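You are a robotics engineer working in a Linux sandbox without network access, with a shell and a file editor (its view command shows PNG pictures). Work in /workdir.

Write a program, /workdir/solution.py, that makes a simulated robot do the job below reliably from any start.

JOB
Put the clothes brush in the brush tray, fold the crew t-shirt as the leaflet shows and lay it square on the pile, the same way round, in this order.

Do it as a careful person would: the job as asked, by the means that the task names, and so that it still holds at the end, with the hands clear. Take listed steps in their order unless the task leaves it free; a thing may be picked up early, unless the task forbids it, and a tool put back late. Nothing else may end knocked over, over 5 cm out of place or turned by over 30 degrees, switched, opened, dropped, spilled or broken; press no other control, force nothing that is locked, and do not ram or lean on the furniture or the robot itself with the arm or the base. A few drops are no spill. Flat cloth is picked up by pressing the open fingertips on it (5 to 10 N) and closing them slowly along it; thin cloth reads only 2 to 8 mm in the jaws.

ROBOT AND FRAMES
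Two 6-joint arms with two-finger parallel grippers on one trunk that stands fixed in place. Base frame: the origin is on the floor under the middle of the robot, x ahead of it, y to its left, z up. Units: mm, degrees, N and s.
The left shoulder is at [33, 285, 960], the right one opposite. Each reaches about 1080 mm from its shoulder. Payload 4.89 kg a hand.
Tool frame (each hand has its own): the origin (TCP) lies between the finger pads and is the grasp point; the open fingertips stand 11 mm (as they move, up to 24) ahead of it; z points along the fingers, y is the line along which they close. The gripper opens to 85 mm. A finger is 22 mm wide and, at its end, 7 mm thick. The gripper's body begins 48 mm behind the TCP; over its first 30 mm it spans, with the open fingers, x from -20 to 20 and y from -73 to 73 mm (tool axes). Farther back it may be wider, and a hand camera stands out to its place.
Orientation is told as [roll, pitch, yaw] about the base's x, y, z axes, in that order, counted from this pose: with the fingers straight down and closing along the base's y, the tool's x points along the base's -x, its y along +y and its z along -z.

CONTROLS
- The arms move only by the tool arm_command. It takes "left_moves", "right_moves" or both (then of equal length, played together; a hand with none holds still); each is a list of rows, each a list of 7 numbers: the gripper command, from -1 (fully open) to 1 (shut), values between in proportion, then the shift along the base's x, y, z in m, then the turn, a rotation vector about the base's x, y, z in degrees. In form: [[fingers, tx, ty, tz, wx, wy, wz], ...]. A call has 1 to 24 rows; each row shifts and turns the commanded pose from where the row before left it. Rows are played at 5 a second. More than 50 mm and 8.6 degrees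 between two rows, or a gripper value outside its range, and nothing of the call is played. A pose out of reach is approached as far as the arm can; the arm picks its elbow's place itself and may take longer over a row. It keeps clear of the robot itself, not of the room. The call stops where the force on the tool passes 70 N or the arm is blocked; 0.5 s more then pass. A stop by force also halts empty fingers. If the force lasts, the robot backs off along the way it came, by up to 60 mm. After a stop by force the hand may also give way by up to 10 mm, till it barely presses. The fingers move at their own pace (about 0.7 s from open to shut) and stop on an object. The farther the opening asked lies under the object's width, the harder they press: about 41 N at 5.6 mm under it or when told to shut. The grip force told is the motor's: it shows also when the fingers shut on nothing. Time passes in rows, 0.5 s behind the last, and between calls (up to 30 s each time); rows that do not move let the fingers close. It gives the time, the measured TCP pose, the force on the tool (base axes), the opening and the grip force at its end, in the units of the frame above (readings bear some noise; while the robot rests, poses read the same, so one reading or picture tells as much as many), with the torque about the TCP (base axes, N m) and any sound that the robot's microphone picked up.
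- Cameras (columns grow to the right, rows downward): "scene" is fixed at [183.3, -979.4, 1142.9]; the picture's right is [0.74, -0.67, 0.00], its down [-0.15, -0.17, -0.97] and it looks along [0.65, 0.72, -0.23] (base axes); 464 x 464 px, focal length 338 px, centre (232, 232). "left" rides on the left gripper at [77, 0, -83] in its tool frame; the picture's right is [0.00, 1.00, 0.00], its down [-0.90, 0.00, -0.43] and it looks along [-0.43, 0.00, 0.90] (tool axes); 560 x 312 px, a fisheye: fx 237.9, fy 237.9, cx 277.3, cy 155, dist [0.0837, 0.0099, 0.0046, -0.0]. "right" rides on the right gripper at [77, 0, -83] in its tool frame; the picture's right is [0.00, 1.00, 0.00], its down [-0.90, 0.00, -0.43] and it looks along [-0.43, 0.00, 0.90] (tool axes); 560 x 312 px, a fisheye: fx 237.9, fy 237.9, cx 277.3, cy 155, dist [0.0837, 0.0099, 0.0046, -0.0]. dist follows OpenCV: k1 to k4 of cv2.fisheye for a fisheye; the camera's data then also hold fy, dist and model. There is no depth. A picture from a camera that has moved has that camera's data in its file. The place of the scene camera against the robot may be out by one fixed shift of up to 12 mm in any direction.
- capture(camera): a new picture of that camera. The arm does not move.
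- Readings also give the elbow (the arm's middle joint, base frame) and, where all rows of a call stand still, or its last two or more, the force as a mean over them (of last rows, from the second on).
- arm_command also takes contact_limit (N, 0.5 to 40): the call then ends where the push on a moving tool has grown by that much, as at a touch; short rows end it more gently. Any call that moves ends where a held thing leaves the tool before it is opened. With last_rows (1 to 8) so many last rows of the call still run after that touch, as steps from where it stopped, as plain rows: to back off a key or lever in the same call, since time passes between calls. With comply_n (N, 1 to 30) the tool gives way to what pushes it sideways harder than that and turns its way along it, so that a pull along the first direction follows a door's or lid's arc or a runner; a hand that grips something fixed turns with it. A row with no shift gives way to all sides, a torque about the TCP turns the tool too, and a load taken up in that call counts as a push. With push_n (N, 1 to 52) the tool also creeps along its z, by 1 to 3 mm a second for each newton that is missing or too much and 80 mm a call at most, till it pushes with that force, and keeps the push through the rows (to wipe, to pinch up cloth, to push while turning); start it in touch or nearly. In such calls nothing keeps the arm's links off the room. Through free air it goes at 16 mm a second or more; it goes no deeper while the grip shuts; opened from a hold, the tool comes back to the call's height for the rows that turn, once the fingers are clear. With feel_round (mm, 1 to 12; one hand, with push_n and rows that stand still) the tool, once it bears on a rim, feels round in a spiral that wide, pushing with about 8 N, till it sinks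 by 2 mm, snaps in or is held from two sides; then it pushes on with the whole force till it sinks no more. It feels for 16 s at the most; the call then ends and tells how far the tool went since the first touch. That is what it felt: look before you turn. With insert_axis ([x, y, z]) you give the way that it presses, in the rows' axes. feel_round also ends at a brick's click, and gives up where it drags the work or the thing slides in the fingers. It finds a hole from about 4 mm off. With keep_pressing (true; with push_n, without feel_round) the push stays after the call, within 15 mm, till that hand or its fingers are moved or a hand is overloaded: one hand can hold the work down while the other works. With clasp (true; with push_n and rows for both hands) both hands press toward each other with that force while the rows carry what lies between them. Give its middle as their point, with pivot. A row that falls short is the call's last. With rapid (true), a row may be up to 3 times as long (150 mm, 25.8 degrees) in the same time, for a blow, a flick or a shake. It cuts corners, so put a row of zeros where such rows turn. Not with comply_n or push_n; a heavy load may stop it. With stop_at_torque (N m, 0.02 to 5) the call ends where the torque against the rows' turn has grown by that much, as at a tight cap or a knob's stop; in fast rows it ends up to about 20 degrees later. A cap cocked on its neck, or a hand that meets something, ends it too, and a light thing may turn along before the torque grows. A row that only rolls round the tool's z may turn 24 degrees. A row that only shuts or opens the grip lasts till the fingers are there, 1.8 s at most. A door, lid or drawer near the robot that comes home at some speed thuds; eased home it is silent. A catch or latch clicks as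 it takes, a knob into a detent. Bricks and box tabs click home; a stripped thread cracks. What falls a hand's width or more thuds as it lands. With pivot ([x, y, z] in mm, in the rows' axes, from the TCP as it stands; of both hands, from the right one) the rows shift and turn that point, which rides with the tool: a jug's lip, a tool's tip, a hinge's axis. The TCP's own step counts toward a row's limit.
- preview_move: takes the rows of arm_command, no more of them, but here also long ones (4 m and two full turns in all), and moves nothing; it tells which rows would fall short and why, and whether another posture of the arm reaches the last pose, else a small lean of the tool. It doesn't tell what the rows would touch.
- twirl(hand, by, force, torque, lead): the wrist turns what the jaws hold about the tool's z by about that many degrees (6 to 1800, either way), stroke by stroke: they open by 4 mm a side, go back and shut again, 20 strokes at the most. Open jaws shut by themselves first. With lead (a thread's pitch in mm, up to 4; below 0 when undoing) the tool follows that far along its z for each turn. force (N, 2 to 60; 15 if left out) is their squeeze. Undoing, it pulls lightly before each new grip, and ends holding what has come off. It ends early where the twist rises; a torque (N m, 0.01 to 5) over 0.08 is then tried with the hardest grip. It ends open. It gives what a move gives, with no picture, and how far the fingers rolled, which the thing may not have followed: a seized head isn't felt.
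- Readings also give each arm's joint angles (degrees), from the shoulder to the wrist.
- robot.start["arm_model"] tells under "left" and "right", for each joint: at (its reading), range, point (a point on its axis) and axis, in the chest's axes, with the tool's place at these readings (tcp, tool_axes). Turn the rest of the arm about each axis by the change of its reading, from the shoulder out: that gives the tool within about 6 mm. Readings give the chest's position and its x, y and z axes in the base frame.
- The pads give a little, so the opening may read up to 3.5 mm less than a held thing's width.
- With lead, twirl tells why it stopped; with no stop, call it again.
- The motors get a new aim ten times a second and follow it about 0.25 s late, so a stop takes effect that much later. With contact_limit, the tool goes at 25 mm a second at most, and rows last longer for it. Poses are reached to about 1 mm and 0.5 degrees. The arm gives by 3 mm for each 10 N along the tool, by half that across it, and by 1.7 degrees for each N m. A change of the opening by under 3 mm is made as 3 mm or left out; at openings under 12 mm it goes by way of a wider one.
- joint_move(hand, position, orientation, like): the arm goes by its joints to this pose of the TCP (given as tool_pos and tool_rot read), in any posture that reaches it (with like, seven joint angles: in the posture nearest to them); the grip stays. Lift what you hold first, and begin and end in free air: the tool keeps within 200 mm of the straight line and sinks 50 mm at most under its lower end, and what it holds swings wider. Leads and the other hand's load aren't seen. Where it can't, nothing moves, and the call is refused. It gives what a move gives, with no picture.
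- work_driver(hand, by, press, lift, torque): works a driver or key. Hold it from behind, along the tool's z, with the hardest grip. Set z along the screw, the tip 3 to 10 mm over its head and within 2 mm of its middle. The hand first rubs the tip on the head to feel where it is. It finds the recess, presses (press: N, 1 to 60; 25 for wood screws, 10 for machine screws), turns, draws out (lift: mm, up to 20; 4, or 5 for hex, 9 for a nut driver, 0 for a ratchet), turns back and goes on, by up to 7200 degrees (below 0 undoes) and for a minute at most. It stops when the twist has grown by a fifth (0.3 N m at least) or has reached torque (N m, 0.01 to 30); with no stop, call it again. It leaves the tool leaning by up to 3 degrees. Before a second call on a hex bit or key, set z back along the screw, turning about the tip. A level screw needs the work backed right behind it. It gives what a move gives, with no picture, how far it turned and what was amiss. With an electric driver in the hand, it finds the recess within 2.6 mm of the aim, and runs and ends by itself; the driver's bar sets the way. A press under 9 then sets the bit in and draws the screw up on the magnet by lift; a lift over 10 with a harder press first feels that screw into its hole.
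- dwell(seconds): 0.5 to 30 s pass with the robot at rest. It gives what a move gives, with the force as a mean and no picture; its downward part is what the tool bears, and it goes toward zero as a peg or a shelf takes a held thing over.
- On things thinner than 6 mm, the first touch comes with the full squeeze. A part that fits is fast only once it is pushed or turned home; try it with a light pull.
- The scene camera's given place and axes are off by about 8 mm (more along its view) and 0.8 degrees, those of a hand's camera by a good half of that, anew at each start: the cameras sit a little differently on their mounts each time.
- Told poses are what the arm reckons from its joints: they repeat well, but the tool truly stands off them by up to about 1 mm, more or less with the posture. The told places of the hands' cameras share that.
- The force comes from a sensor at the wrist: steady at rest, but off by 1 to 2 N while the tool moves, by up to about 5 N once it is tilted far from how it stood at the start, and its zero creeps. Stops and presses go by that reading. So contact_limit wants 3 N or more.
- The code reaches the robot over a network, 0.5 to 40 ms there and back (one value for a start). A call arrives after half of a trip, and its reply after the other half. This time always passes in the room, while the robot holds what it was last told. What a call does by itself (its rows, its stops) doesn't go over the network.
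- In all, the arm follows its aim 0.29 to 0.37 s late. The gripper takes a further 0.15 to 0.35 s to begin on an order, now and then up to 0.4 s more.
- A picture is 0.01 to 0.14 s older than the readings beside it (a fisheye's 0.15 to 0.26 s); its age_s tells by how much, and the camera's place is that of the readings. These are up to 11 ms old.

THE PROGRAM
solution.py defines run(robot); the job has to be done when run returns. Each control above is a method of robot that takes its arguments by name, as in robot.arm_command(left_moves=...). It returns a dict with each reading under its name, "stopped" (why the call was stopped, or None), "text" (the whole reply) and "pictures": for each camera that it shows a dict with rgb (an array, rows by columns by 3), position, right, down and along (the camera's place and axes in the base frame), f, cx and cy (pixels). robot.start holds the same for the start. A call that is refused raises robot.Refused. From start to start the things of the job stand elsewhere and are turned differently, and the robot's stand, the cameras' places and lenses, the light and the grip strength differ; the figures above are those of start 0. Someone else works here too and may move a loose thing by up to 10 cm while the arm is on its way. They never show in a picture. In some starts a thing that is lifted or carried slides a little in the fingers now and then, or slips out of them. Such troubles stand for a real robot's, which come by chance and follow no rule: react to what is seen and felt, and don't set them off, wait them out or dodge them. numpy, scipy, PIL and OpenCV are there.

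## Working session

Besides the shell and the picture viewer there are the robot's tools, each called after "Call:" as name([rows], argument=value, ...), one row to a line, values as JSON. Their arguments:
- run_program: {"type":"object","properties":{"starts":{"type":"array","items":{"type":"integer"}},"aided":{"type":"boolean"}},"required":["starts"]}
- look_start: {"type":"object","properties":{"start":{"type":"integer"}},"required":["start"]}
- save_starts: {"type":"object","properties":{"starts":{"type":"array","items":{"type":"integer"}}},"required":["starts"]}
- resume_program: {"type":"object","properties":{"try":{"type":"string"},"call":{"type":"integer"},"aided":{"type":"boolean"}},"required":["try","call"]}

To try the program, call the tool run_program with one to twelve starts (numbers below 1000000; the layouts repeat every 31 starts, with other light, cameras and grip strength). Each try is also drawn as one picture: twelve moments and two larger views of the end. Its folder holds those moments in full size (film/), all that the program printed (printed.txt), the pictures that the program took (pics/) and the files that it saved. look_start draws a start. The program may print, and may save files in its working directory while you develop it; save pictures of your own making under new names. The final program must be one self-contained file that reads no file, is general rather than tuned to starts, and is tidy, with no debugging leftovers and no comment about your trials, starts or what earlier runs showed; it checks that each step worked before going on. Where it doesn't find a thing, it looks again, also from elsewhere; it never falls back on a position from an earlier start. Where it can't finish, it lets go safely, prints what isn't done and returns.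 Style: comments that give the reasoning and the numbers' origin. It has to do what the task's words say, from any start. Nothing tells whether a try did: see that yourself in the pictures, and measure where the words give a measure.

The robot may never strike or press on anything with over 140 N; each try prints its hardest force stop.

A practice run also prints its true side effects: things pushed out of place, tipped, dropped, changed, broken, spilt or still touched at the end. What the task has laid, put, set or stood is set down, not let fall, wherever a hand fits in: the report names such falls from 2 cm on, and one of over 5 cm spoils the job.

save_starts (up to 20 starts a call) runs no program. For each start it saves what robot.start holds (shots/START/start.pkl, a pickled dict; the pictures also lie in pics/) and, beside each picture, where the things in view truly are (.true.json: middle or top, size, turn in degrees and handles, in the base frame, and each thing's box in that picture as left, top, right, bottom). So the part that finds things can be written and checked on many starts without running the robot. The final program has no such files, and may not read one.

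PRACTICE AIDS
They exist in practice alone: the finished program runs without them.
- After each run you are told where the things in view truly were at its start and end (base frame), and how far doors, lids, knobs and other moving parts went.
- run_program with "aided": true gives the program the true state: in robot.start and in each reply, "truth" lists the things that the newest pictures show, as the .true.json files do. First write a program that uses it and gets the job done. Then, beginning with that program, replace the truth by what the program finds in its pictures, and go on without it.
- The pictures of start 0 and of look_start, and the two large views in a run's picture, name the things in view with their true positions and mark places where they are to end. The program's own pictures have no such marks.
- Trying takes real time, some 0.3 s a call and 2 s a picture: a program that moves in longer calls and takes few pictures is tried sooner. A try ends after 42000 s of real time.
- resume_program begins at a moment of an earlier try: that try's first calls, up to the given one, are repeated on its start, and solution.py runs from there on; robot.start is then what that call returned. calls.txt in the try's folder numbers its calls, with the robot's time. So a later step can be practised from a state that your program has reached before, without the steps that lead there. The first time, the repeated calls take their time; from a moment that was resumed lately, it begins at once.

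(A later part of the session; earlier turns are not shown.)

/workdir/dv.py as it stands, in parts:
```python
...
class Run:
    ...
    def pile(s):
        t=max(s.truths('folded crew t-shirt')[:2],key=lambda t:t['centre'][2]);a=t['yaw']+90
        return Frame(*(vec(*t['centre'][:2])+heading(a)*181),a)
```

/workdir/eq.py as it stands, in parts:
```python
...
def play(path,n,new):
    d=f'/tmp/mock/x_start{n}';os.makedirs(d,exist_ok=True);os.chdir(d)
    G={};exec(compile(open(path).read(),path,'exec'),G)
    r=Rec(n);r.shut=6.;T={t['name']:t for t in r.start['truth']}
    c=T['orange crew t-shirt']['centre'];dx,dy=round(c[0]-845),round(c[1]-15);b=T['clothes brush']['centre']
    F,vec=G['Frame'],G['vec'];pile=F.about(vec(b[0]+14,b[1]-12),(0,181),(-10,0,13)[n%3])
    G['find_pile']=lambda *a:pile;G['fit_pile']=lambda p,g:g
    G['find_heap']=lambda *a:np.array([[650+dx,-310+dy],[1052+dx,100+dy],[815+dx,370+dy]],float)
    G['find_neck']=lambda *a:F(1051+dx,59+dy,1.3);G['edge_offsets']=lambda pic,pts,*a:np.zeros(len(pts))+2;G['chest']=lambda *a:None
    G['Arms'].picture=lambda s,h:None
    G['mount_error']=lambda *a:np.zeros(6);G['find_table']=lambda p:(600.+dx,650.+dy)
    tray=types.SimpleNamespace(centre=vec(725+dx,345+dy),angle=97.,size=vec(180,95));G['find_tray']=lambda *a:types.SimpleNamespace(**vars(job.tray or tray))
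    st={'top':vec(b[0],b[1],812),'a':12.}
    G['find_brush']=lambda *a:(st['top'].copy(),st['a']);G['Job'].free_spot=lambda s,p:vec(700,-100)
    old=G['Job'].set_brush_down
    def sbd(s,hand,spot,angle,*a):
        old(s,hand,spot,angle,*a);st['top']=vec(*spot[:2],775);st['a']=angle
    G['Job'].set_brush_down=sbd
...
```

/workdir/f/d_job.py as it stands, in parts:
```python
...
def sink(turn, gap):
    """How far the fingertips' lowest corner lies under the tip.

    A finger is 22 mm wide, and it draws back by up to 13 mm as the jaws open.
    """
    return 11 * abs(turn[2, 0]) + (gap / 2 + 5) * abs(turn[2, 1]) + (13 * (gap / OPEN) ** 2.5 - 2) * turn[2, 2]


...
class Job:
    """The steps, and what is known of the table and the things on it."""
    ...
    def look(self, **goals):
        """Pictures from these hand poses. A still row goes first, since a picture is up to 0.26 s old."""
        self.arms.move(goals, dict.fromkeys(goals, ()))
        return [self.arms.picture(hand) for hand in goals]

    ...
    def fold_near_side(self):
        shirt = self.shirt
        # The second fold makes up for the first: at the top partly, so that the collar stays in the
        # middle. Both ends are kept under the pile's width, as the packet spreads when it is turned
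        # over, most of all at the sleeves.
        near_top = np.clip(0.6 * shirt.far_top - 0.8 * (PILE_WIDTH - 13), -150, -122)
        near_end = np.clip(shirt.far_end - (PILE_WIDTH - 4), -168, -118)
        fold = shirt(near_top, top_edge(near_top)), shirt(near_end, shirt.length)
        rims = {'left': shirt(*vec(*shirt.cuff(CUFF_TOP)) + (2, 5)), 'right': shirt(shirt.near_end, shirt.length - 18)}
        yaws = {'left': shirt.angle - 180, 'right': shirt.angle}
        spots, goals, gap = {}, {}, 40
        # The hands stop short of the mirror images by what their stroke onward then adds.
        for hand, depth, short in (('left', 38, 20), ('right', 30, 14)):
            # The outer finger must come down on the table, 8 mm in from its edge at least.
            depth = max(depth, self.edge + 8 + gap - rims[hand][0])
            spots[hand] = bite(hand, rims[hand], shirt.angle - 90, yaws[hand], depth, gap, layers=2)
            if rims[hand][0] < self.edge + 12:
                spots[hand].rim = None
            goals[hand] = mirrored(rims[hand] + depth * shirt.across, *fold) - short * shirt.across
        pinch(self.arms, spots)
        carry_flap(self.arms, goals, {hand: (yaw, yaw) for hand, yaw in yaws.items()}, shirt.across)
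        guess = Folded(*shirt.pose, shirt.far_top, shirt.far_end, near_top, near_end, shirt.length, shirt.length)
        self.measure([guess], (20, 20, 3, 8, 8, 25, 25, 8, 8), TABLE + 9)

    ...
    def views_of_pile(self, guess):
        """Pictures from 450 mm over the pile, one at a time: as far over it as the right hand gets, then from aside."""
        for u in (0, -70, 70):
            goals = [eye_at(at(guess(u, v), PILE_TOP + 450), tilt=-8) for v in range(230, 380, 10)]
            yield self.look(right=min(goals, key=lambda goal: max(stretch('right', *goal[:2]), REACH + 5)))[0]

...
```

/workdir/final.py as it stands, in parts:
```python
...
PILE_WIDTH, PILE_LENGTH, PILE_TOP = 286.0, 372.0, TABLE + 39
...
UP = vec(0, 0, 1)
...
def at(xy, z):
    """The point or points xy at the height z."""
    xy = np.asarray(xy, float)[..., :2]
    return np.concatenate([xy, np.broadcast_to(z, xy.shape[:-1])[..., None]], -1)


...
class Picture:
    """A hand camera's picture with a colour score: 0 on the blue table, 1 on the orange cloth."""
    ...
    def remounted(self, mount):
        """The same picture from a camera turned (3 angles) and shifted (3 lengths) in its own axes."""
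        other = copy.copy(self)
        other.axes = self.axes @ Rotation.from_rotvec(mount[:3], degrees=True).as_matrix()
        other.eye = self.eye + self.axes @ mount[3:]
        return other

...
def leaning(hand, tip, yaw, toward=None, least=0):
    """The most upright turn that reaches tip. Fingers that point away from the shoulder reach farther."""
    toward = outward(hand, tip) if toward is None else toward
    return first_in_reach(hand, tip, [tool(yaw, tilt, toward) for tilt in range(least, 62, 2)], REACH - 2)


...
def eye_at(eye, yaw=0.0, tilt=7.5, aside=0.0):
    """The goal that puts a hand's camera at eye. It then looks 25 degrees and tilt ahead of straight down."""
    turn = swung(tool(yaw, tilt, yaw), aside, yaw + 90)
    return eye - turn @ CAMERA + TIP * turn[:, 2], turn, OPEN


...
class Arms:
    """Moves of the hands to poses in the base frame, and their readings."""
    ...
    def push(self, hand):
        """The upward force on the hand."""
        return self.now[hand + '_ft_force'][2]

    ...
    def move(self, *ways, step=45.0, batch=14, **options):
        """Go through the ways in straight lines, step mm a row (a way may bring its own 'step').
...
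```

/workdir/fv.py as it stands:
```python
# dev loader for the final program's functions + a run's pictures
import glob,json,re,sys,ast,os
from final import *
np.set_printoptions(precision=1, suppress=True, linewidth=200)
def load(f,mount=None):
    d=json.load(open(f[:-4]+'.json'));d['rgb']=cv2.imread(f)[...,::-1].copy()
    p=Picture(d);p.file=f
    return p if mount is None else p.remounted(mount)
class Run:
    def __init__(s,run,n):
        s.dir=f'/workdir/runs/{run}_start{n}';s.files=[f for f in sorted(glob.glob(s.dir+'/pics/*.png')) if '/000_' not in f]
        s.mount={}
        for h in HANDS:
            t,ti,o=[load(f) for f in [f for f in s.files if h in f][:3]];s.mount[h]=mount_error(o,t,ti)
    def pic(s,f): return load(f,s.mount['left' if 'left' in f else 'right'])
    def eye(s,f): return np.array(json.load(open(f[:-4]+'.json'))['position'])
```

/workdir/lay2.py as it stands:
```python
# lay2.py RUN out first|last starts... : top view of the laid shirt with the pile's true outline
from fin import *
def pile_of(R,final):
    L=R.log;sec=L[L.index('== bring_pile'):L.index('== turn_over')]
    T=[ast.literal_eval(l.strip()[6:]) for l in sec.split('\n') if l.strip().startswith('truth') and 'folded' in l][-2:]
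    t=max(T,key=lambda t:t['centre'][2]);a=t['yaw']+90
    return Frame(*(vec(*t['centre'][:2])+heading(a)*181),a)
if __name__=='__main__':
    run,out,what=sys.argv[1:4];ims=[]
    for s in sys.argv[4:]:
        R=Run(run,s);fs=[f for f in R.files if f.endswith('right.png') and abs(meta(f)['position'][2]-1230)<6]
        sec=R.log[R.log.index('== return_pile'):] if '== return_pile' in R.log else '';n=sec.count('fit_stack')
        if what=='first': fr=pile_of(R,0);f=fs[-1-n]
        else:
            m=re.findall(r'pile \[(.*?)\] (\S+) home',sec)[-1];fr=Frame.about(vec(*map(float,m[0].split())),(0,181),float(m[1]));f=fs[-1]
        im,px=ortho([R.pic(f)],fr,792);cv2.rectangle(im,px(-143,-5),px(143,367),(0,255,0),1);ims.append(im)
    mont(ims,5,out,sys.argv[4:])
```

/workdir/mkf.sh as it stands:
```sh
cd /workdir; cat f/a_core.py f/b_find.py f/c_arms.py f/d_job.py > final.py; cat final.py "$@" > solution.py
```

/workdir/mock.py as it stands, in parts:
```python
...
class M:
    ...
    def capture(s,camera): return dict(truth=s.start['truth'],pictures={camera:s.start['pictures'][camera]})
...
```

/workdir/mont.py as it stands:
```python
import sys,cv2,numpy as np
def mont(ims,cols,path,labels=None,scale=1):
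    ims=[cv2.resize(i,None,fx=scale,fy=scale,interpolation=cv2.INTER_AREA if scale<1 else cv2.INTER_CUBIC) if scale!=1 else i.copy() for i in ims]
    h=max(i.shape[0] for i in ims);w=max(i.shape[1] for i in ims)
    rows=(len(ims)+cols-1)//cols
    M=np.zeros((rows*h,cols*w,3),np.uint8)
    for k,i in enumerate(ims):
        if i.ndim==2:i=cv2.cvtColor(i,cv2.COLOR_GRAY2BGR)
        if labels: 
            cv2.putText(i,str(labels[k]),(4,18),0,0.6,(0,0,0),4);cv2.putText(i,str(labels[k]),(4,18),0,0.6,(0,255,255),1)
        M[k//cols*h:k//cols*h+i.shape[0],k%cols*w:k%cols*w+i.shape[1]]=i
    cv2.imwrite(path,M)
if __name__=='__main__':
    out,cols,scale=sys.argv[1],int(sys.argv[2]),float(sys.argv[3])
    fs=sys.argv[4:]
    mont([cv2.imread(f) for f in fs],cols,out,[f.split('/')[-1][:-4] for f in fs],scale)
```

View /workdir/v/s3.png

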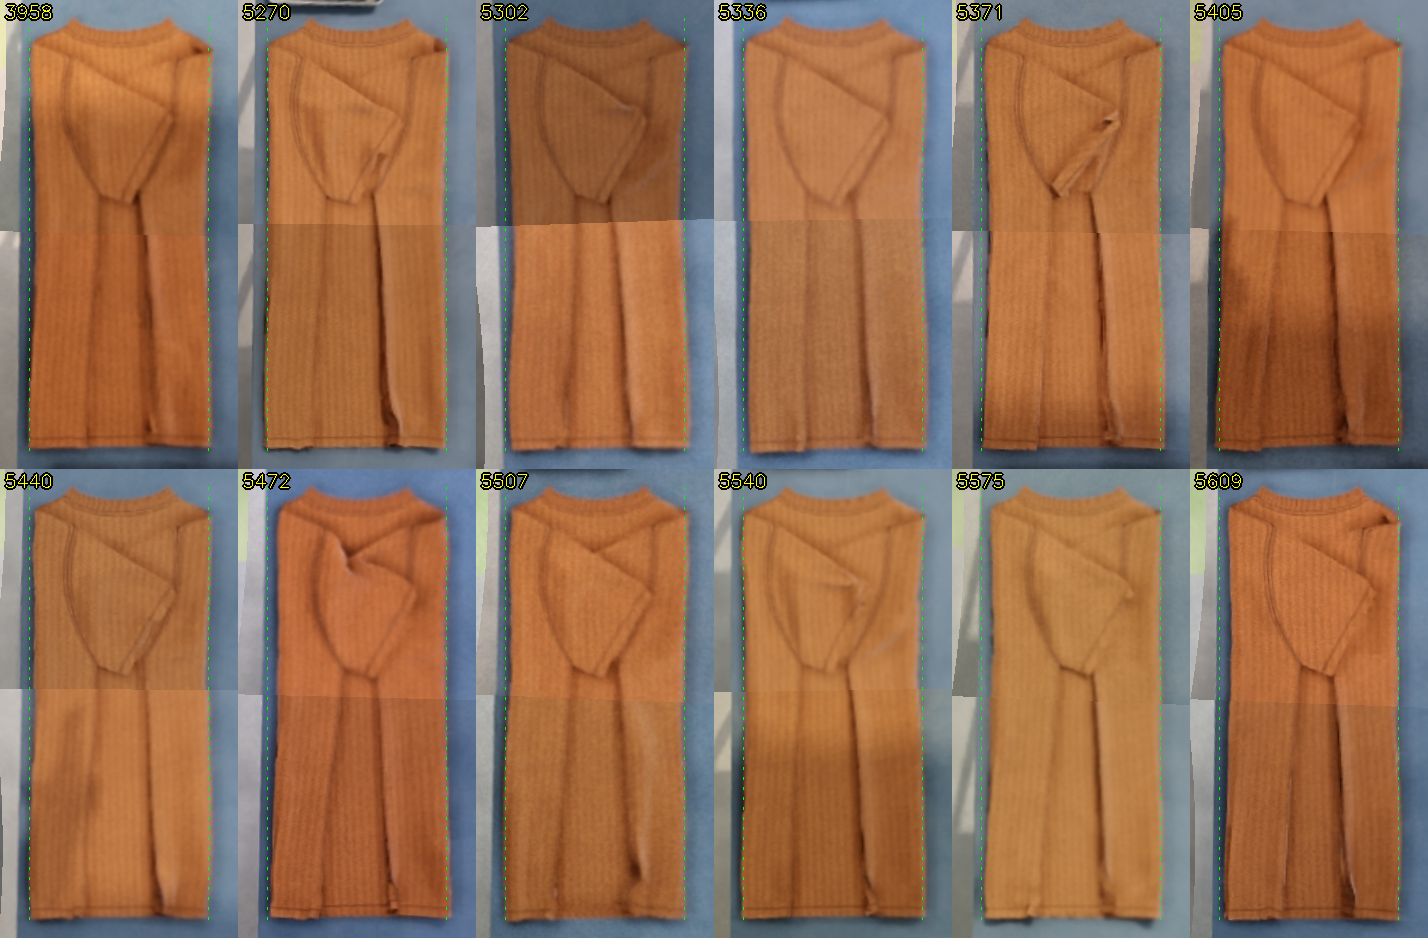

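```bash
cd /workdir && cat x32.py | head -70; cat hm.py; cat hm2.py | head -40; grep -o "'top_z': [0-9.]*" runs/032_start3406/log.txt | tr '\n' ' '; grep -v ^truth runs/032_start3406/log.txt | tail -12 | cut -c1-200
```

```text
# ---- dev: experiment 032
import os, re
N = int(re.findall(r'start(\d+)', os.getcwd())[-1])
K = (N // 31) % 2
def log(*a):
    with open('log.txt', 'a') as f: print(*a, file=f)
_pinch = pinch
def pinch(arms, spots, thickness=EMPTY):
    s = spots.get('right')
    if s and s.force == 0:
        z = (28, 25)[K]
        spots = {**spots, 'right': replace(s, height=z - sink(s.turn, s.gap))}
        log('variant', z, 'tilt', round(math.degrees(math.acos(-s.turn[2, 2]))))
    _pinch(arms, spots, thickness)
    log('pinch', arms.now['t'], {h: arms.gap(h) for h in spots}, {h: (arms.measured(h)[0] - arms.tip(h)).round(1) for h in spots})
_press = press
def press(arms, spots):
    log('press', arms.now['t'], {h: (s.gap, arms.gap(h)) for h, s in spots.items()})
    _press(arms, spots)
def picture(self, hand):
    r = self.robot.capture(camera=hand)
    for t in r.get('truth', {}).get('things', []) if isinstance(r.get('truth'), dict) else r.get('truth', []):
        if 'shirt' in t['name']: log('truth', t)
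    return Picture(r['pictures'][hand]).remounted(self.mount[hand]) if hand in HANDS else None
Arms.picture = picture
def stereo(self, what):
    log('stereo', what, self.arms.now['t'], self.pile.pose)
    for u, v in ((-70, 150), (0, 150), (70, 150), (70, 310), (0, 310), (-70, 310)):
        self.look(right=eye_at(at(self.pile(u, v), PILE_TOP + 290), tilt=-12))
def pat(self, u, v, yaw, gap):
    arms = self.arms
    tip = at(self.pile(u, v), PILE_TOP + 4)
    turn = leaning('right', tip, yaw)
    tip[2] += sink(turn, gap)
    arms.move({'right': (tip + 65 * UP, turn, gap)}, {'right': (tip + 8 * UP,), 'step': 25}, {'right': (tip,)}, {'right': ()})
    log('pat', u, v, arms.push('right'))
    arms.move({'right': (tip + 65 * UP,)})
_lay = Job.lay_on_pile
def lay_on_pile(self):
    _lay(self)
    stereo(self, 'laid')
    rows = [(348, (-92, 0, 92)), (290, (-92, 92)), (110, (-92, 0, 92))]
    for v, us in rows[::1 if N // 62 % 2 else -1]:
        for u in us:
            pat(self, u, v, 5, 46)
        log('patted', v)
        self.look(right=eye_at(at(self.pile(0, 250), PILE_TOP + 290), tilt=-12))
    stereo(self, 'patted')
    raise SystemExit
Job.lay_on_pile = lay_on_pile
_run = run
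def run(robot):
    with suppress(SystemExit):
        _run(robot)
# hm.py RUN starts : stereo height maps of the laid shirt before and after patting
from fv import *
from mont import mont
from multiprocessing import Pool
MM=1.5
def hmap(pics,pile):
    u,v=np.meshgrid(np.arange(-175,175,MM),np.arange(-25,390,MM));xy=pile(u,v)
    zs=np.arange(-6,52,1.5);cost=[];imgs=[]
    for p in pics:
        g=np.log(p.data['rgb'][...,0].astype(np.float32)+20);imgs.append(cv2.GaussianBlur(g,(0,0),.6)-cv2.GaussianBlur(g,(0,0),4))
    for z in zs:
        P=at(xy,PILE_TOP+z);V=[];M=[]
        for p,g in zip(pics,imgs):
            m=unhidden(p,P);V.append(np.nan_to_num(p.sample(g,P))*m);M.append(np.float32(m))
        B=lambda a:cv2.GaussianBlur(a,(0,0),6);num=0;den=1e-3
        E=[B(a*a) for a in V]
        for i in range(len(V)):
            for j in range(i):
                w=(B(M[i]*M[j])>.95);num=num+w*B(V[i]*V[j])/np.sqrt(E[i]*E[j]+1e-10);den=den+w
        cost.append(num/den)
    cost=np.array(cost);h=zs[cost.argmax(0)];h=cv2.medianBlur(np.float32(h),5)
    P=at(xy,PILE_TOP+15);cloth=np.nanmedian([np.where(unhidden(p,P),p.sample(p.score,P),np.nan) for p in pics],0)>.45
    cloth=cv2.morphologyEx(np.uint8(cloth),cv2.MORPH_CLOSE,np.ones((41,41)));cloth=cv2.erode(cloth,np.ones((7,7)))>0
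    return h,cloth,cost.max(0)
def one(s):
    R=Run(sys.argv[1],s);L=open(R.dir+'/log.txt').read()
    pile=Frame(*[float(x) for x in re.findall(r'-?\d+\.?\d*',re.search(r'stereo laid \S+ (.*)',L)[1].replace('float64',''))])
    fs=[f for f in R.files if 'right' in f][-15:];out=[]
    for grp in (fs[:6],fs[-6:]):
        h,m,c=hmap([R.pic(f) for f in grp],pile)
        im=cv2.applyColorMap(np.uint8(np.clip(h/45*255,0,255)),cv2.COLORMAP_TURBO);im[~m]=0
        out.append((im,np.percentile(h[m],[5,25,50,75,95,99])))
    return out
if __name__=='__main__':
    with Pool(2) as p: res=p.map(one,sys.argv[2:])
    ims=[];labs=[]
    for s,r in zip(sys.argv[2:],res):
        print(s,r[0][1],r[1][1]);ims+=[r[0][0],r[1][0]];labs+=[s,'patted']
    mont(ims,6,'v/a.png',labs)
# hm2.py RUN out which starts... ; which = 0 first inspection, 1 second
from hm import *
from lay2 import pile_of
run,out=sys.argv[1:3];ims=[];lab=[]
for s in sys.argv[3:]:
    s,_,k=s.partition(':');k=int(k or 0)
    R=Run(run,s);fs=[f for f in R.files if f.endswith('right.png') and abs(meta(f)['position'][2]-1060)<20 and abs(meta(f)['along'][1])>0.1][-8:]
    n=R.log.count('inspected');fs=fs[-4*n:][4*k:4*k+4]
    H,u,v=sweep([R.pic(f) for f in fs],pile_of(R,0))
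    m=(abs(u)<125)&(v>50)&(v<345);h=H[m]-779
    print(s,k,'pct 10,50,90,98,100',np.percentile(h,[10,50,90,98,100]))
    ims.append(paint(H,u,v,779));lab.append(s+':'+str(k))
mont(ims,5,out,lab)
'top_z': 811.0 'top_z': 811.0 'top_z': 811.0 'top_z': 811.0 'top_z': 811.0 'top_z': 811.0 'top_z': 811.0 'top_z': 811.0 'top_z': 811.0 'top_z': 811.0 'top_z': 811.0 'top_z': 811.0 'top_z': 811.0 'top_z': 811.0 'top_z': 811.0 'top_z': 811.0 'top_z': 811.0 'top_z': 811.0 'top_z': 811.0 'top_z': 811.0 'top_z': 811.0 'top_z': 811.0 'top_z': 811.0 'top_z': 811.0 'top_z': 811.0 'top_z': 811.0 'top_z': 811.0 'top_z': 788.0 'top_z': 772.0 'top_z': 772.0 'top_z': 767.0 'top_z': 767.0 'top_z': 767.0 'top_z': 767.0 'top_z': 767.0 'top_z': 767.0 'top_z': 767.0 'top_z': 767.0 'top_z': 767.0 'top_z': 767.0 'top_z': 767.0 'top_z': 1048.0 'top_z': 1048.0 'top_z': 780.0 'top_z': 780.0 'top_z': 780.0 'top_z': 780.0 'top_z': 780.0 'top_z': 780.0 'top_z': 823.0 'top_z': 823.0 'top_z': 823.0 'top_z': 823.0 'top_z': 823.0 'top_z': 823.0 'top_z': 823.0 'top_z': 821.0 'top_z': 820.0 'top_z': 820.0 'top_z': 820.0 'top_z': 820.0 'top_z': 820.0 'top_z': 820.0 'top_z': 820.0 'top_z': 820.0 pat -92 110 6.9
pat 0 110 7.9
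pat 92 110 9.0
patted 110
pat -92 290 9.4
pat 92 290 9.5
patted 290
pat -92 348 11.1
pat 0 348 3.2
pat 92 348 10.0
patted 348
stereo patted 310.4 (np.float64(987.2351267032566), np.float64(-69.67720717049606), np.float64(6.940170928945115))
```

View /workdir/v/b.png

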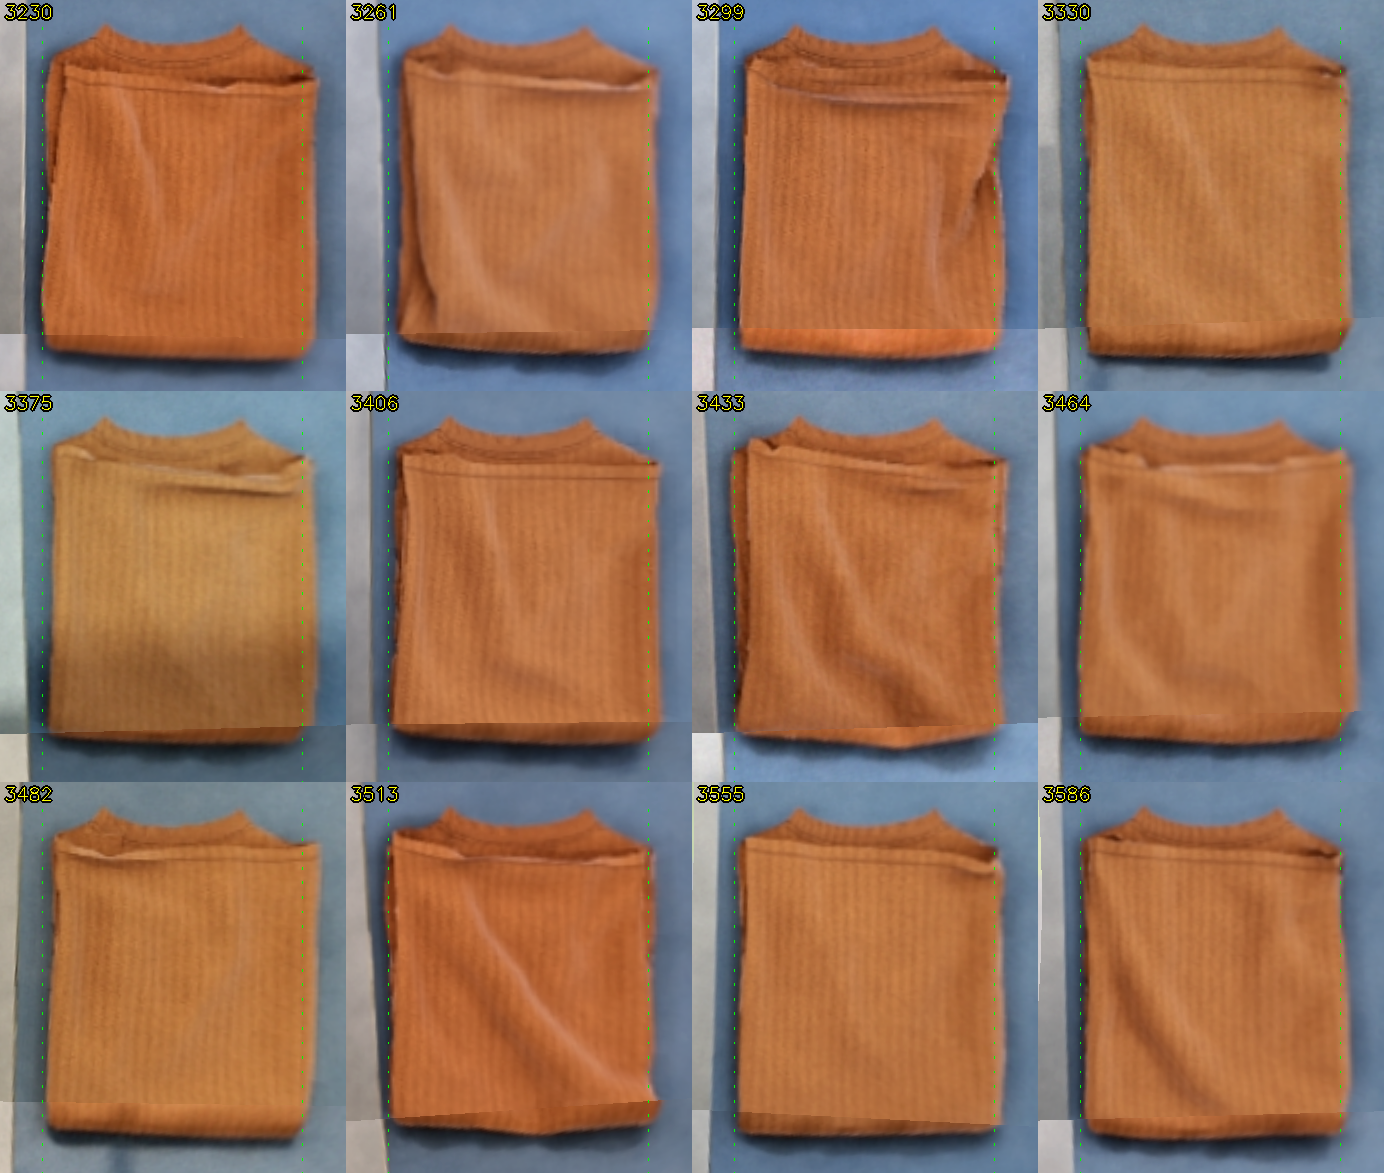

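```bash
cd /workdir && cp final.py final_039.py && rm -rf f_039 && cp -r f f_039 && python3 - <<'E'
p='f/d_job.py';s=open(p).read()
assert s.count('0.8 * (PILE_WIDTH - 13)')==1 and s.count('shirt.far_end - (PILE_WIDTH - 4)')==1
s=s.replace('0.8 * (PILE_WIDTH - 13)','0.8 * (PILE_WIDTH - 20)').replace('shirt.far_end - (PILE_WIDTH - 4)','shirt.far_end - (PILE_WIDTH - 8)')
open(p,'w').write(s)
E
cat > x40.py <<'E'


# ---- dev: experiment 040
import os, re
N = int((re.findall(r'start(\d+)', os.getcwd()) or [0])[-1])
K = (N // 31) % 2
def log(*a):
    with open('log.txt', 'a') as f: print(*a, file=f)
def picture(self, hand):
    r = self.robot.capture(camera=hand)
    for t in r.get('truth', {}).get('things', []) if isinstance(r.get('truth'), dict) else r.get('truth', []):
        if 'shirt' in t['name']: log('truth', t)
    return Picture(r['pictures'][hand]).remounted(self.mount[hand])
Arms.picture = picture
def stereo(self, what):
    log('stereo', what, self.arms.now['t'], self.pile.pose)
    for u, v in ((-70, 150), (0, 150), (70, 150), (70, 310), (0, 310), (-70, 310)):
        self.look(right=eye_at(at(self.pile(u, v), PILE_TOP + 290), tilt=-12))
def pat(self, u, v, height=4, still=0):
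    arms, gap = self.arms, 46
    tip = at(self.pile(u, v), PILE_TOP + height)
    turn = leaning('right', tip, self.pile.angle)
    tip[2] += sink(turn, gap)
    arms.move({'right': (tip + 65 * UP, turn, gap)}, {'right': (tip + 8 * UP,), 'step': 25}, {'right': (tip,)},
              *[{'right': ()}] * still)
    log('pat', u, v, height, arms.push('right'))
    arms.move({'right': (tip + 65 * UP,)})
def state(self, what):
    log('state', what)
    self.arms.picture('right')
_pat_flat = Job.pat_flat
def pat_flat(self):
    log('state', 'laid')
    next(self.views_of_pile(self.pile))
    _pat_flat(self)
    log('state', 'patted')
    next(self.views_of_pile(self.pile))
    stereo(self, 'patted')
    def more():
        for v, us in ((205, (-92, 0, 92)), (145, (112, 46, -46, -112)), (85, (-92, 0, 92)), (250, (92, 0, -92))):
            for u in us: pat(self, u, v)
            state(self, f'row{v}')
    def hard():
        for v, us in ((165, (92, 0, -92)), (125, (-92, 0, 92))):
            for u in us: pat(self, u, v, 0, 2)
        state(self, 'hard')
    for action in ((more, hard), (hard, more))[K]: action()
    log('state', 'end')
    stereo(self, 'end')
Job.pat_flat = pat_flat
E
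sh mkf.sh && python3 mk.py $(seq 3720 3750) 2>&1 | grep -v -E '^37' | sort | uniq -c; sh mkf.sh x40.py; sed 's/lambda s,h:None/lambda s,h:None/' eq.py >/dev/null; python3 mk.py 6200 6233 6266 2>&1 | tail -12; tail -5 /tmp/mock/x_start6233/log.txt; python3 -c "
L=[3,5,6,7,10,12,13,17,19,23,25,27]
print([31*(200+i)+l for i,l in enumerate(L)])"
```

```text
      1 !!REACH right [ 956.   56. 1005.] 817
     31 Folded: 270 mm wide at the collar, 274 at the crease, 360 long.
     31 Laid: -7 mm across and 0 along from its place, overhanging by 2.
Folded: 270 mm wide at the collar, 274 at the crease, 360 long.
Laid: -7 mm across and 0 along from its place, overhanging by 2.
6200 234 352.4
Folded: 270 mm wide at the collar, 274 at the crease, 360 long.
Laid: -7 mm across and 0 along from its place, overhanging by 2.
6233 232 349.6
Folded: 270 mm wide at the collar, 274 at the crease, 360 long.
Laid: -7 mm across and 0 along from its place, overhanging by 2.
6266 232 350.4
pat 0 250 4 0.0
pat -92 250 4 0.0
state row250
state end
stereo end 315.2 (np.float64(977.2769926374317), np.float64(-66.0632888465621), 5)
[6203, 6236, 6268, 6300, 6334, 6367, 6399, 6434, 6467, 6502, 6535, 6568]
```

Call:
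run_program(starts=[6203,6236,6268,6300,6334,6367,6399,6434,6467,6502,6535,6568], aided=true)

```text
start 6203: the program ran to its end; ended at 413 s after 282 calls; force stops 0; side effects: none; picture: runs/040_start6203/film.png
truly, at the start (base frame, mm): clothes brush middle [850.0, -380.0, 796.0], turned -81.0 degrees; crew tray top [694.0, 403.0, 744.0], turned -16.0 degrees; orange crew t-shirt middle [845.0, 115.0, 749.0], its own corners (two of the hem, then the upper outer ends) [[927.0, 14.0, 775.0], [772.0, 181.0, 765.0], [892.0, -200.0, 741.0], [832.0, 467.0, 741.0]], the middle of its top edge [1032.0, 158.0, 742.0], 50% lying open; brush tray middle [694.0, 403.0, 751.0], turned -16.0 degrees
truly, at the end (base frame, mm): clothes brush middle [696.0, 394.0, 760.0], turned 164.0 degrees; crew tray top [699.0, 403.0, 744.0], turned -16.0 degrees; orange crew t-shirt middle [846.0, -400.0, 790.0], its own corners (two of the hem, then the upper outer ends) [[973.0, -346.0, 790.0], [982.0, -503.0, 786.0], [924.0, -377.0, 784.0], [933.0, -396.0, 787.0]], the middle of its top edge [1033.0, -411.0, 781.0], 29% lying open; brush tray middle [699.0, 403.0, 751.0], turned -16.0 degrees
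Folded: 275 mm wide at the collar, 280 at the crease, 357 long.
Laid: -5 mm across and -10 along from its place, overhanging by 14.
Done.

start 6236: the program ran to its end; ended at 413 s after 285 calls; force stops 0; side effects: none; picture: runs/040_start6236/film.png
truly, at the start (base frame, mm): clothes brush middle [846.0, -402.0, 796.0], turned -69.0 degrees; crew tray top [697.0, 404.0, 744.0], turned -22.0 degrees; orange crew t-shirt middle [845.0, 115.0, 749.0], its own corners (two of the hem, then the upper outer ends) [[927.0, 14.0, 775.0], [772.0, 181.0, 765.0], [892.0, -200.0, 741.0], [832.0, 467.0, 741.0]], the middle of its top edge [1032.0, 158.0, 742.0], 50% lying open; brush tray middle [697.0, 404.0, 751.0], turned -22.0 degrees; folded crew t-shirt middle [859.0, -412.0, 769.0], turned -80.0 degrees; folded crew t-shirt middle [861.0, -400.0, 749.0], turned -82.0 degrees
truly, at the end (base frame, mm): clothes brush middle [686.0, 397.0, 760.0], turned 158.0 degrees; crew tray top [695.0, 407.0, 744.0], turned -22.0 degrees; orange crew t-shirt middle [840.0, -415.0, 790.0], its own corners (two of the hem, then the upper outer ends) [[961.0, -310.0, 783.0], [1003.0, -475.0, 781.0], [890.0, -369.0, 785.0], [930.0, -420.0, 784.0]], the middle of its top edge [1026.0, -387.0, 781.0], 30% lying open; brush tray middle [695.0, 407.0, 751.0], turned -22.0 degrees
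Folded: 282 mm wide at the collar, 287 at the crease, 358 long.
Laid: -6 mm across and -4 along from its place, overhanging by 11.
Done.

start 6268: the program ran to its end; ended at 423 s after 284 calls; force stops 0; side effects: none; picture: runs/040_start6268/film.png
truly, at the start (base frame, mm): clothes brush middle [890.0, -364.0, 796.0], turned -67.0 degrees; crew tray top [753.0, 386.0, 744.0], turned -7.0 degrees; orange crew t-shirt middle [895.0, 165.0, 749.0], its own corners (two of the hem, then the upper outer ends) [[977.0, 64.0, 775.0], [822.0, 231.0, 765.0], [942.0, -150.0, 741.0], [882.0, 517.0, 741.0]], the middle of its top edge [1082.0, 208.0, 742.0], 50% lying open; brush tray middle [753.0, 386.0, 751.0], turned -7.0 degrees
truly, at the end (base frame, mm): clothes brush middle [749.0, 374.0, 760.0], turned 171.0 degrees; crew tray top [753.0, 387.0, 744.0], turned -8.0 degrees; orange crew t-shirt middle [892.0, -382.0, 789.0], its own corners (two of the hem, then the upper outer ends) [[1011.0, -293.0, 784.0], [1061.0, -451.0, 781.0], [958.0, -341.0, 784.0], [990.0, -364.0, 791.0]], the middle of its top edge [1074.0, -336.0, 781.0], 31% lying open; brush tray middle [753.0, 387.0, 751.0], turned -8.0 degrees
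Folded: 295 mm wide at the collar, 281 at the crease, 356 long.
Laid: -6 mm across and -10 along from its place, overhanging by 19.
Done.

start 6300: the program ran to its end; ended at 415 s after 288 calls; force stops 0; side effects: none; picture: runs/040_start6300/film.png
truly, at the start (base frame, mm): clothes brush middle [830.0, -501.0, 796.0], turned -73.0 degrees; crew tray top [720.0, 348.0, 744.0], turned 1.0 degrees; orange crew t-shirt middle [845.0, 15.0, 749.0], its own corners (two of the hem, then the upper outer ends) [[927.0, -86.0, 775.0], [772.0, 81.0, 765.0], [892.0, -300.0, 741.0], [832.0, 367.0, 741.0]], the middle of its top edge [1032.0, 58.0, 742.0], 50% lying open; brush tray middle [720.0, 348.0, 751.0], turned 1.0 degrees
truly, at the end (base frame, mm): clothes brush middle [727.0, 346.0, 760.0], turned -178.0 degrees; crew tray top [723.0, 352.0, 744.0], turned 1.0 degrees; orange crew t-shirt middle [824.0, -528.0, 790.0], its own corners (two of the hem, then the upper outer ends) [[941.0, -454.0, 783.0], [979.0, -599.0, 783.0], [879.0, -474.0, 788.0], [929.0, -523.0, 787.0]], the middle of its top edge [1014.0, -522.0, 781.0], 29% lying open; brush tray middle [723.0, 352.0, 751.0], turned 1.0 degrees
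Folded: 274 mm wide at the collar, 280 at the crease, 362 long.
Laid: -1 mm across and -7 along from its place, overhanging by 13.
Done.

start 6334: the program ran to its end; ended at 436 s after 290 calls; force stops 0; side effects: none; picture: runs/040_start6334/film.png
truly, at the start (base frame, mm): clothes brush middle [876.0, -371.0, 796.0], turned -83.0 degrees; crew tray top [755.0, 383.0, 744.0], turned -20.0 degrees; orange crew t-shirt middle [895.0, 115.0, 749.0], its own corners (two of the hem, then the upper outer ends) [[977.0, 14.0, 775.0], [822.0, 181.0, 765.0], [942.0, -200.0, 741.0], [882.0, 467.0, 741.0]], the middle of its top edge [1082.0, 158.0, 742.0], 50% lying open; brush tray middle [755.0, 383.0, 751.0], turned -20.0 degrees
truly, at the end (base frame, mm): clothes brush middle [759.0, 380.0, 760.0], turned 161.0 degrees; crew tray top [758.0, 383.0, 744.0], turned -20.0 degrees; orange crew t-shirt middle [869.0, -391.0, 790.0], its own corners (two of the hem, then the upper outer ends) [[993.0, -335.0, 784.0], [1005.0, -477.0, 783.0], [937.0, -361.0, 789.0], [957.0, -428.0, 796.0]], the middle of its top edge [1054.0, -414.0, 781.0], 30% lying open; brush tray middle [758.0, 383.0, 751.0], turned -20.0 degrees
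Folded: 281 mm wide at the collar, 285 at the crease, 362 long.
Laid: -1 mm across and -10 along from its place, overhanging by 15.
Done.

start 6367: the simulator could not run this start; take another

start 6399: the program ran to its end; ended at 425 s after 291 calls; force stops 0; side effects: none; picture: runs/040_start6399/film.png
truly, at the start (base frame, mm): clothes brush middle [910.0, -349.0, 796.0], turned -76.0 degrees; crew tray top [736.0, 390.0, 744.0], turned -1.0 degrees; orange crew t-shirt middle [895.0, 165.0, 749.0], its own corners (two of the hem, then the upper outer ends) [[977.0, 64.0, 775.0], [822.0, 231.0, 765.0], [942.0, -150.0, 741.0], [882.0, 517.0, 741.0]], the middle of its top edge [1082.0, 208.0, 742.0], 50% lying open; brush tray middle [736.0, 390.0, 751.0], turned -1.0 degrees
truly, at the end (base frame, mm): clothes brush middle [735.0, 387.0, 760.0], turned -179.0 degrees; crew tray top [733.0, 395.0, 744.0], turned 0.0 degrees; orange crew t-shirt middle [901.0, -368.0, 789.0], its own corners (two of the hem, then the upper outer ends) [[1026.0, -240.0, 786.0], [1045.0, -442.0, 786.0], [948.0, -330.0, 788.0], [1003.0, -351.0, 786.0]], the middle of its top edge [1089.0, -361.0, 781.0], 31% lying open; brush tray middle [733.0, 395.0, 751.0], turned 0.0 degrees
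Folded: 279 mm wide at the collar, 291 at the crease, 359 long.
Laid: -1 mm across and -6 along from its place, overhanging by 12.
Done.

start 6434: the program ran to its end; ended at 415 s after 284 calls; force stops 0; side effects: none; picture: runs/040_start6434/film.png
truly, at the start (base frame, mm): clothes brush middle [825.0, -364.0, 796.0], turned -77.0 degrees; crew tray top [724.0, 458.0, 744.0], turned -3.0 degrees; orange crew t-shirt middle [845.0, 165.0, 749.0], its own corners (two of the hem, then the upper outer ends) [[927.0, 64.0, 775.0], [772.0, 231.0, 765.0], [892.0, -150.0, 741.0], [832.0, 517.0, 741.0]], the middle of its top edge [1032.0, 208.0, 742.0], 50% lying open; brush tray middle [724.0, 458.0, 751.0], turned -3.0 degrees; folded crew t-shirt middle [836.0, -376.0, 769.0], turned -87.0 degrees
truly, at the end (base frame, mm): clothes brush middle [726.0, 450.0, 760.0], turned 178.0 degrees; crew tray top [724.0, 460.0, 744.0], turned -3.0 degrees; orange crew t-shirt middle [827.0, -383.0, 789.0], its own corners (two of the hem, then the upper outer ends) [[960.0, -272.0, 784.0], [991.0, -492.0, 781.0], [904.0, -359.0, 784.0], [912.0, -385.0, 794.0]], the middle of its top edge [1011.0, -375.0, 781.0], 30% lying open; brush tray middle [724.0, 460.0, 751.0], turned -3.0 degrees
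Folded: 271 mm wide at the collar, 278 at the crease, 359 long.
Laid: -3 mm across and -10 along from its place, overhanging by 18.
Done.

start 6467: the program ran to its end; ended at 421 s after 291 calls; force stops 0; side effects: none; picture: runs/040_start6467/film.png
truly, at the start (base frame, mm): clothes brush middle [851.0, -472.0, 796.0], turned -82.0 degrees; crew tray top [709.0, 315.0, 744.0], turned 10.0 degrees; orange crew t-shirt middle [845.0, 65.0, 749.0], its own corners (two of the hem, then the upper outer ends) [[927.0, -36.0, 775.0], [772.0, 131.0, 765.0], [892.0, -250.0, 741.0], [832.0, 417.0, 741.0]], the middle of its top edge [1032.0, 108.0, 742.0], 50% lying open; brush tray middle [709.0, 315.0, 751.0], turned 10.0 degrees
truly, at the end (base frame, mm): clothes brush middle [712.0, 305.0, 760.0], turned -168.0 degrees; crew tray top [708.0, 316.0, 744.0], turned 10.0 degrees; orange crew t-shirt middle [843.0, -485.0, 790.0], its own corners (two of the hem, then the upper outer ends) [[988.0, -390.0, 781.0], [982.0, -564.0, 781.0], [900.0, -471.0, 784.0], [927.0, -489.0, 787.0]], the middle of its top edge [1033.0, -495.0, 781.0], 30% lying open
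Folded: 279 mm wide at the collar, 285 at the crease, 358 long.
Laid: -5 mm across and -8 along from its place, overhanging by 8.
Done.

start 6502: the program ran to its end; ended at 426 s after 289 calls; force stops 0; side effects: none; picture: runs/040_start6502/film.png
truly, at the start (base frame, mm): clothes brush middle [876.0, -315.0, 796.0], turned -75.0 degrees; crew tray top [746.0, 529.0, 744.0], turned -17.0 degrees; orange crew t-shirt middle [895.0, 215.0, 749.0], its own corners (two of the hem, then the upper outer ends) [[977.0, 114.0, 775.0], [822.0, 281.0, 765.0], [942.0, -100.0, 741.0], [883.0, 567.0, 741.0]], the middle of its top edge [1082.0, 258.0, 742.0], 50% lying open; brush tray middle [746.0, 529.0, 751.0], turned -17.0 degrees
truly, at the end (base frame, mm): clothes brush middle [737.0, 520.0, 760.0], turned 163.0 degrees; crew tray top [742.0, 532.0, 744.0], turned -17.0 degrees; orange crew t-shirt middle [869.0, -334.0, 790.0], its own corners (two of the hem, then the upper outer ends) [[997.0, -218.0, 784.0], [1021.0, -415.0, 781.0], [927.0, -302.0, 784.0], [972.0, -328.0, 786.0]], the middle of its top edge [1060.0, -322.0, 781.0], 30% lying open; brush tray middle [742.0, 532.0, 751.0], turned -17.0 degrees; tile leaflet middle [700.0, -932.0, 873.0], turned 0.0 degrees
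Folded: 286 mm wide at the collar, 299 at the crease, 357 long.
Laid: -1 mm across and -6 along from its place, overhanging by 13.
Done.

start 6535: the program ran to its end; ended at 418 s after 288 calls; force stops 0; side effects: none; picture: runs/040_start6535/film.png
truly, at the start (base frame, mm): clothes brush middle [842.0, -514.0, 796.0], turned -90.0 degrees; crew tray top [689.0, 236.0, 744.0], turned 5.0 degrees; orange crew t-shirt middle [845.0, 15.0, 749.0], its own corners (two of the hem, then the upper outer ends) [[927.0, -86.0, 775.0], [772.0, 81.0, 765.0], [892.0, -300.0, 741.0], [832.0, 367.0, 741.0]], the middle of its top edge [1032.0, 58.0, 742.0], 50% lying open; brush tray middle [689.0, 236.0, 751.0], turned 5.0 degrees; folded crew t-shirt middle [851.0, -528.0, 769.0], turned -101.0 degrees; folded crew t-shirt middle [855.0, -524.0, 749.0], turned -103.0 degrees
truly, at the end (base frame, mm): clothes brush middle [690.0, 233.0, 760.0], turned -174.0 degrees; crew tray top [687.0, 241.0, 744.0], turned 5.0 degrees; orange crew t-shirt middle [831.0, -529.0, 789.0], its own corners (two of the hem, then the upper outer ends) [[974.0, -497.0, 787.0], [963.0, -661.0, 784.0], [900.0, -508.0, 784.0], [909.0, -568.0, 786.0]], the middle of its top edge [1014.0, -556.0, 781.0], 30% lying open
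Folded: 283 mm wide at the collar, 290 at the crease, 354 long.
Laid: -10 mm across and -2 along from its place, overhanging by 13.
Done.

start 6568: the simulator could not run this start; take another
```

```bash
cd /workdir && sh mkf.sh && cmp solution.py final.py && echo "rebuilt clean (narrower fold)"; for s in 6367 6568; do ls -la --time-style=full-iso runs/040_start$s | tail -n +4; cat runs/040_start$s/printed.txt; grep -v ^truth runs/040_start$s/log.txt | tail -3; grep -c '^truth {.name.: .orange' runs/040_start$s/log.txt; done; cat > t41.py <<'E'
import glob,ast
for d in sorted(glob.glob('runs/040_*')):
    out=[];cur=None;F=[]
    for l in open(d+'/log.txt'):
        if l.startswith('state'): cur=l.split()[1]
        elif l.startswith('pat '): F.append(round(float(l.split()[-1])))
        elif l.startswith("truth {'name': 'orange"):
            t=ast.literal_eval(l[6:]);last=t['top_z']-779
            if cur: out.append(f"{cur} {last:.0f}");cur=None
    print(d[-4:],' | '.join(out),'|| final',last,'maxF',max(F,default=0))
E
python3 t41.py
```

```text
rebuilt clean (narrower fold)
drwxr-xr-x   2 agent agent  4096 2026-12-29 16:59:15.415934852 +0000 .link
-rw-r--r--   1 agent agent 16193 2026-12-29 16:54:37.640378479 +0000 log.txt
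drwxr-xr-x   2 agent agent  4096 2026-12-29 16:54:37.625295010 +0000 pics
-rw-r--r--   1 agent agent     0 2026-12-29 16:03:00.014454725 +0000 printed.txt
-rw-r--r--   1 agent agent 81960 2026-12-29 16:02:59.466938415 +0000 solution.py
36
drwxr-xr-x   2 agent agent  4096 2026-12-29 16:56:46.045837454 +0000 .link
-rw-r--r--   1 agent agent 15181 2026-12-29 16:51:38.785425128 +0000 log.txt
drwxr-xr-x   2 agent agent  4096 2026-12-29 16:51:38.750903277 +0000 pics
-rw-r--r--   1 agent agent     0 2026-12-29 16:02:19.626940204 +0000 printed.txt
-rw-r--r--   1 agent agent 81960 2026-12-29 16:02:19.043095876 +0000 solution.py
35
6203 laid 36 | patted 33 | row205 31 | row145 31 | row85 30 | row250 30 | hard 30 | end 30 || final 30.0 maxF 15
6236 laid 36 | patted 35 | hard 35 | row205 35 | row145 35 | row85 35 | row250 34 | end 34 || final 34.0 maxF 15
6268 laid 35 | patted 35 | row205 36 | row145 36 | row85 36 | row250 35 | hard 35 | end 35 || final 35.0 maxF 15
6300 laid 37 | patted 35 | hard 34 | row205 32 | row145 32 | row85 32 | row250 32 | end 32 || final 32.0 maxF 16
6334 laid 36 | patted 33 | row205 32 | row145 32 | row85 32 | row250 31 | hard 31 | end 31 || final 31.0 maxF 14
6367  || final -15.0 maxF 0
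6399 laid 41 | patted 37 | row205 38 | row145 38 | row85 38 | row250 38 | hard 38 | end 38 || final 37.0 maxF 18
6434 laid 39 | patted 37 | hard 37 | row205 34 | row145 34 | row85 34 | row250 32 | end 32 || final 32.0 maxF 13
6467 laid 39 | patted 33 | row205 33 | row145 33 | row85 33 | row250 32 | hard 32 | end 32 || final 32.0 maxF 15
6502 laid 41 | patted 39 | hard 39 | row205 39 | row145 39 | row85 39 | row250 39 | end 39 || final 39.0 maxF 12
6535 laid 36 | patted 34 | row205 34 | row145 34 | row85 34 | row250 33 | hard 34 | end 34 || final 33.0 maxF 12
6568  || final -17.0 maxF 0
```

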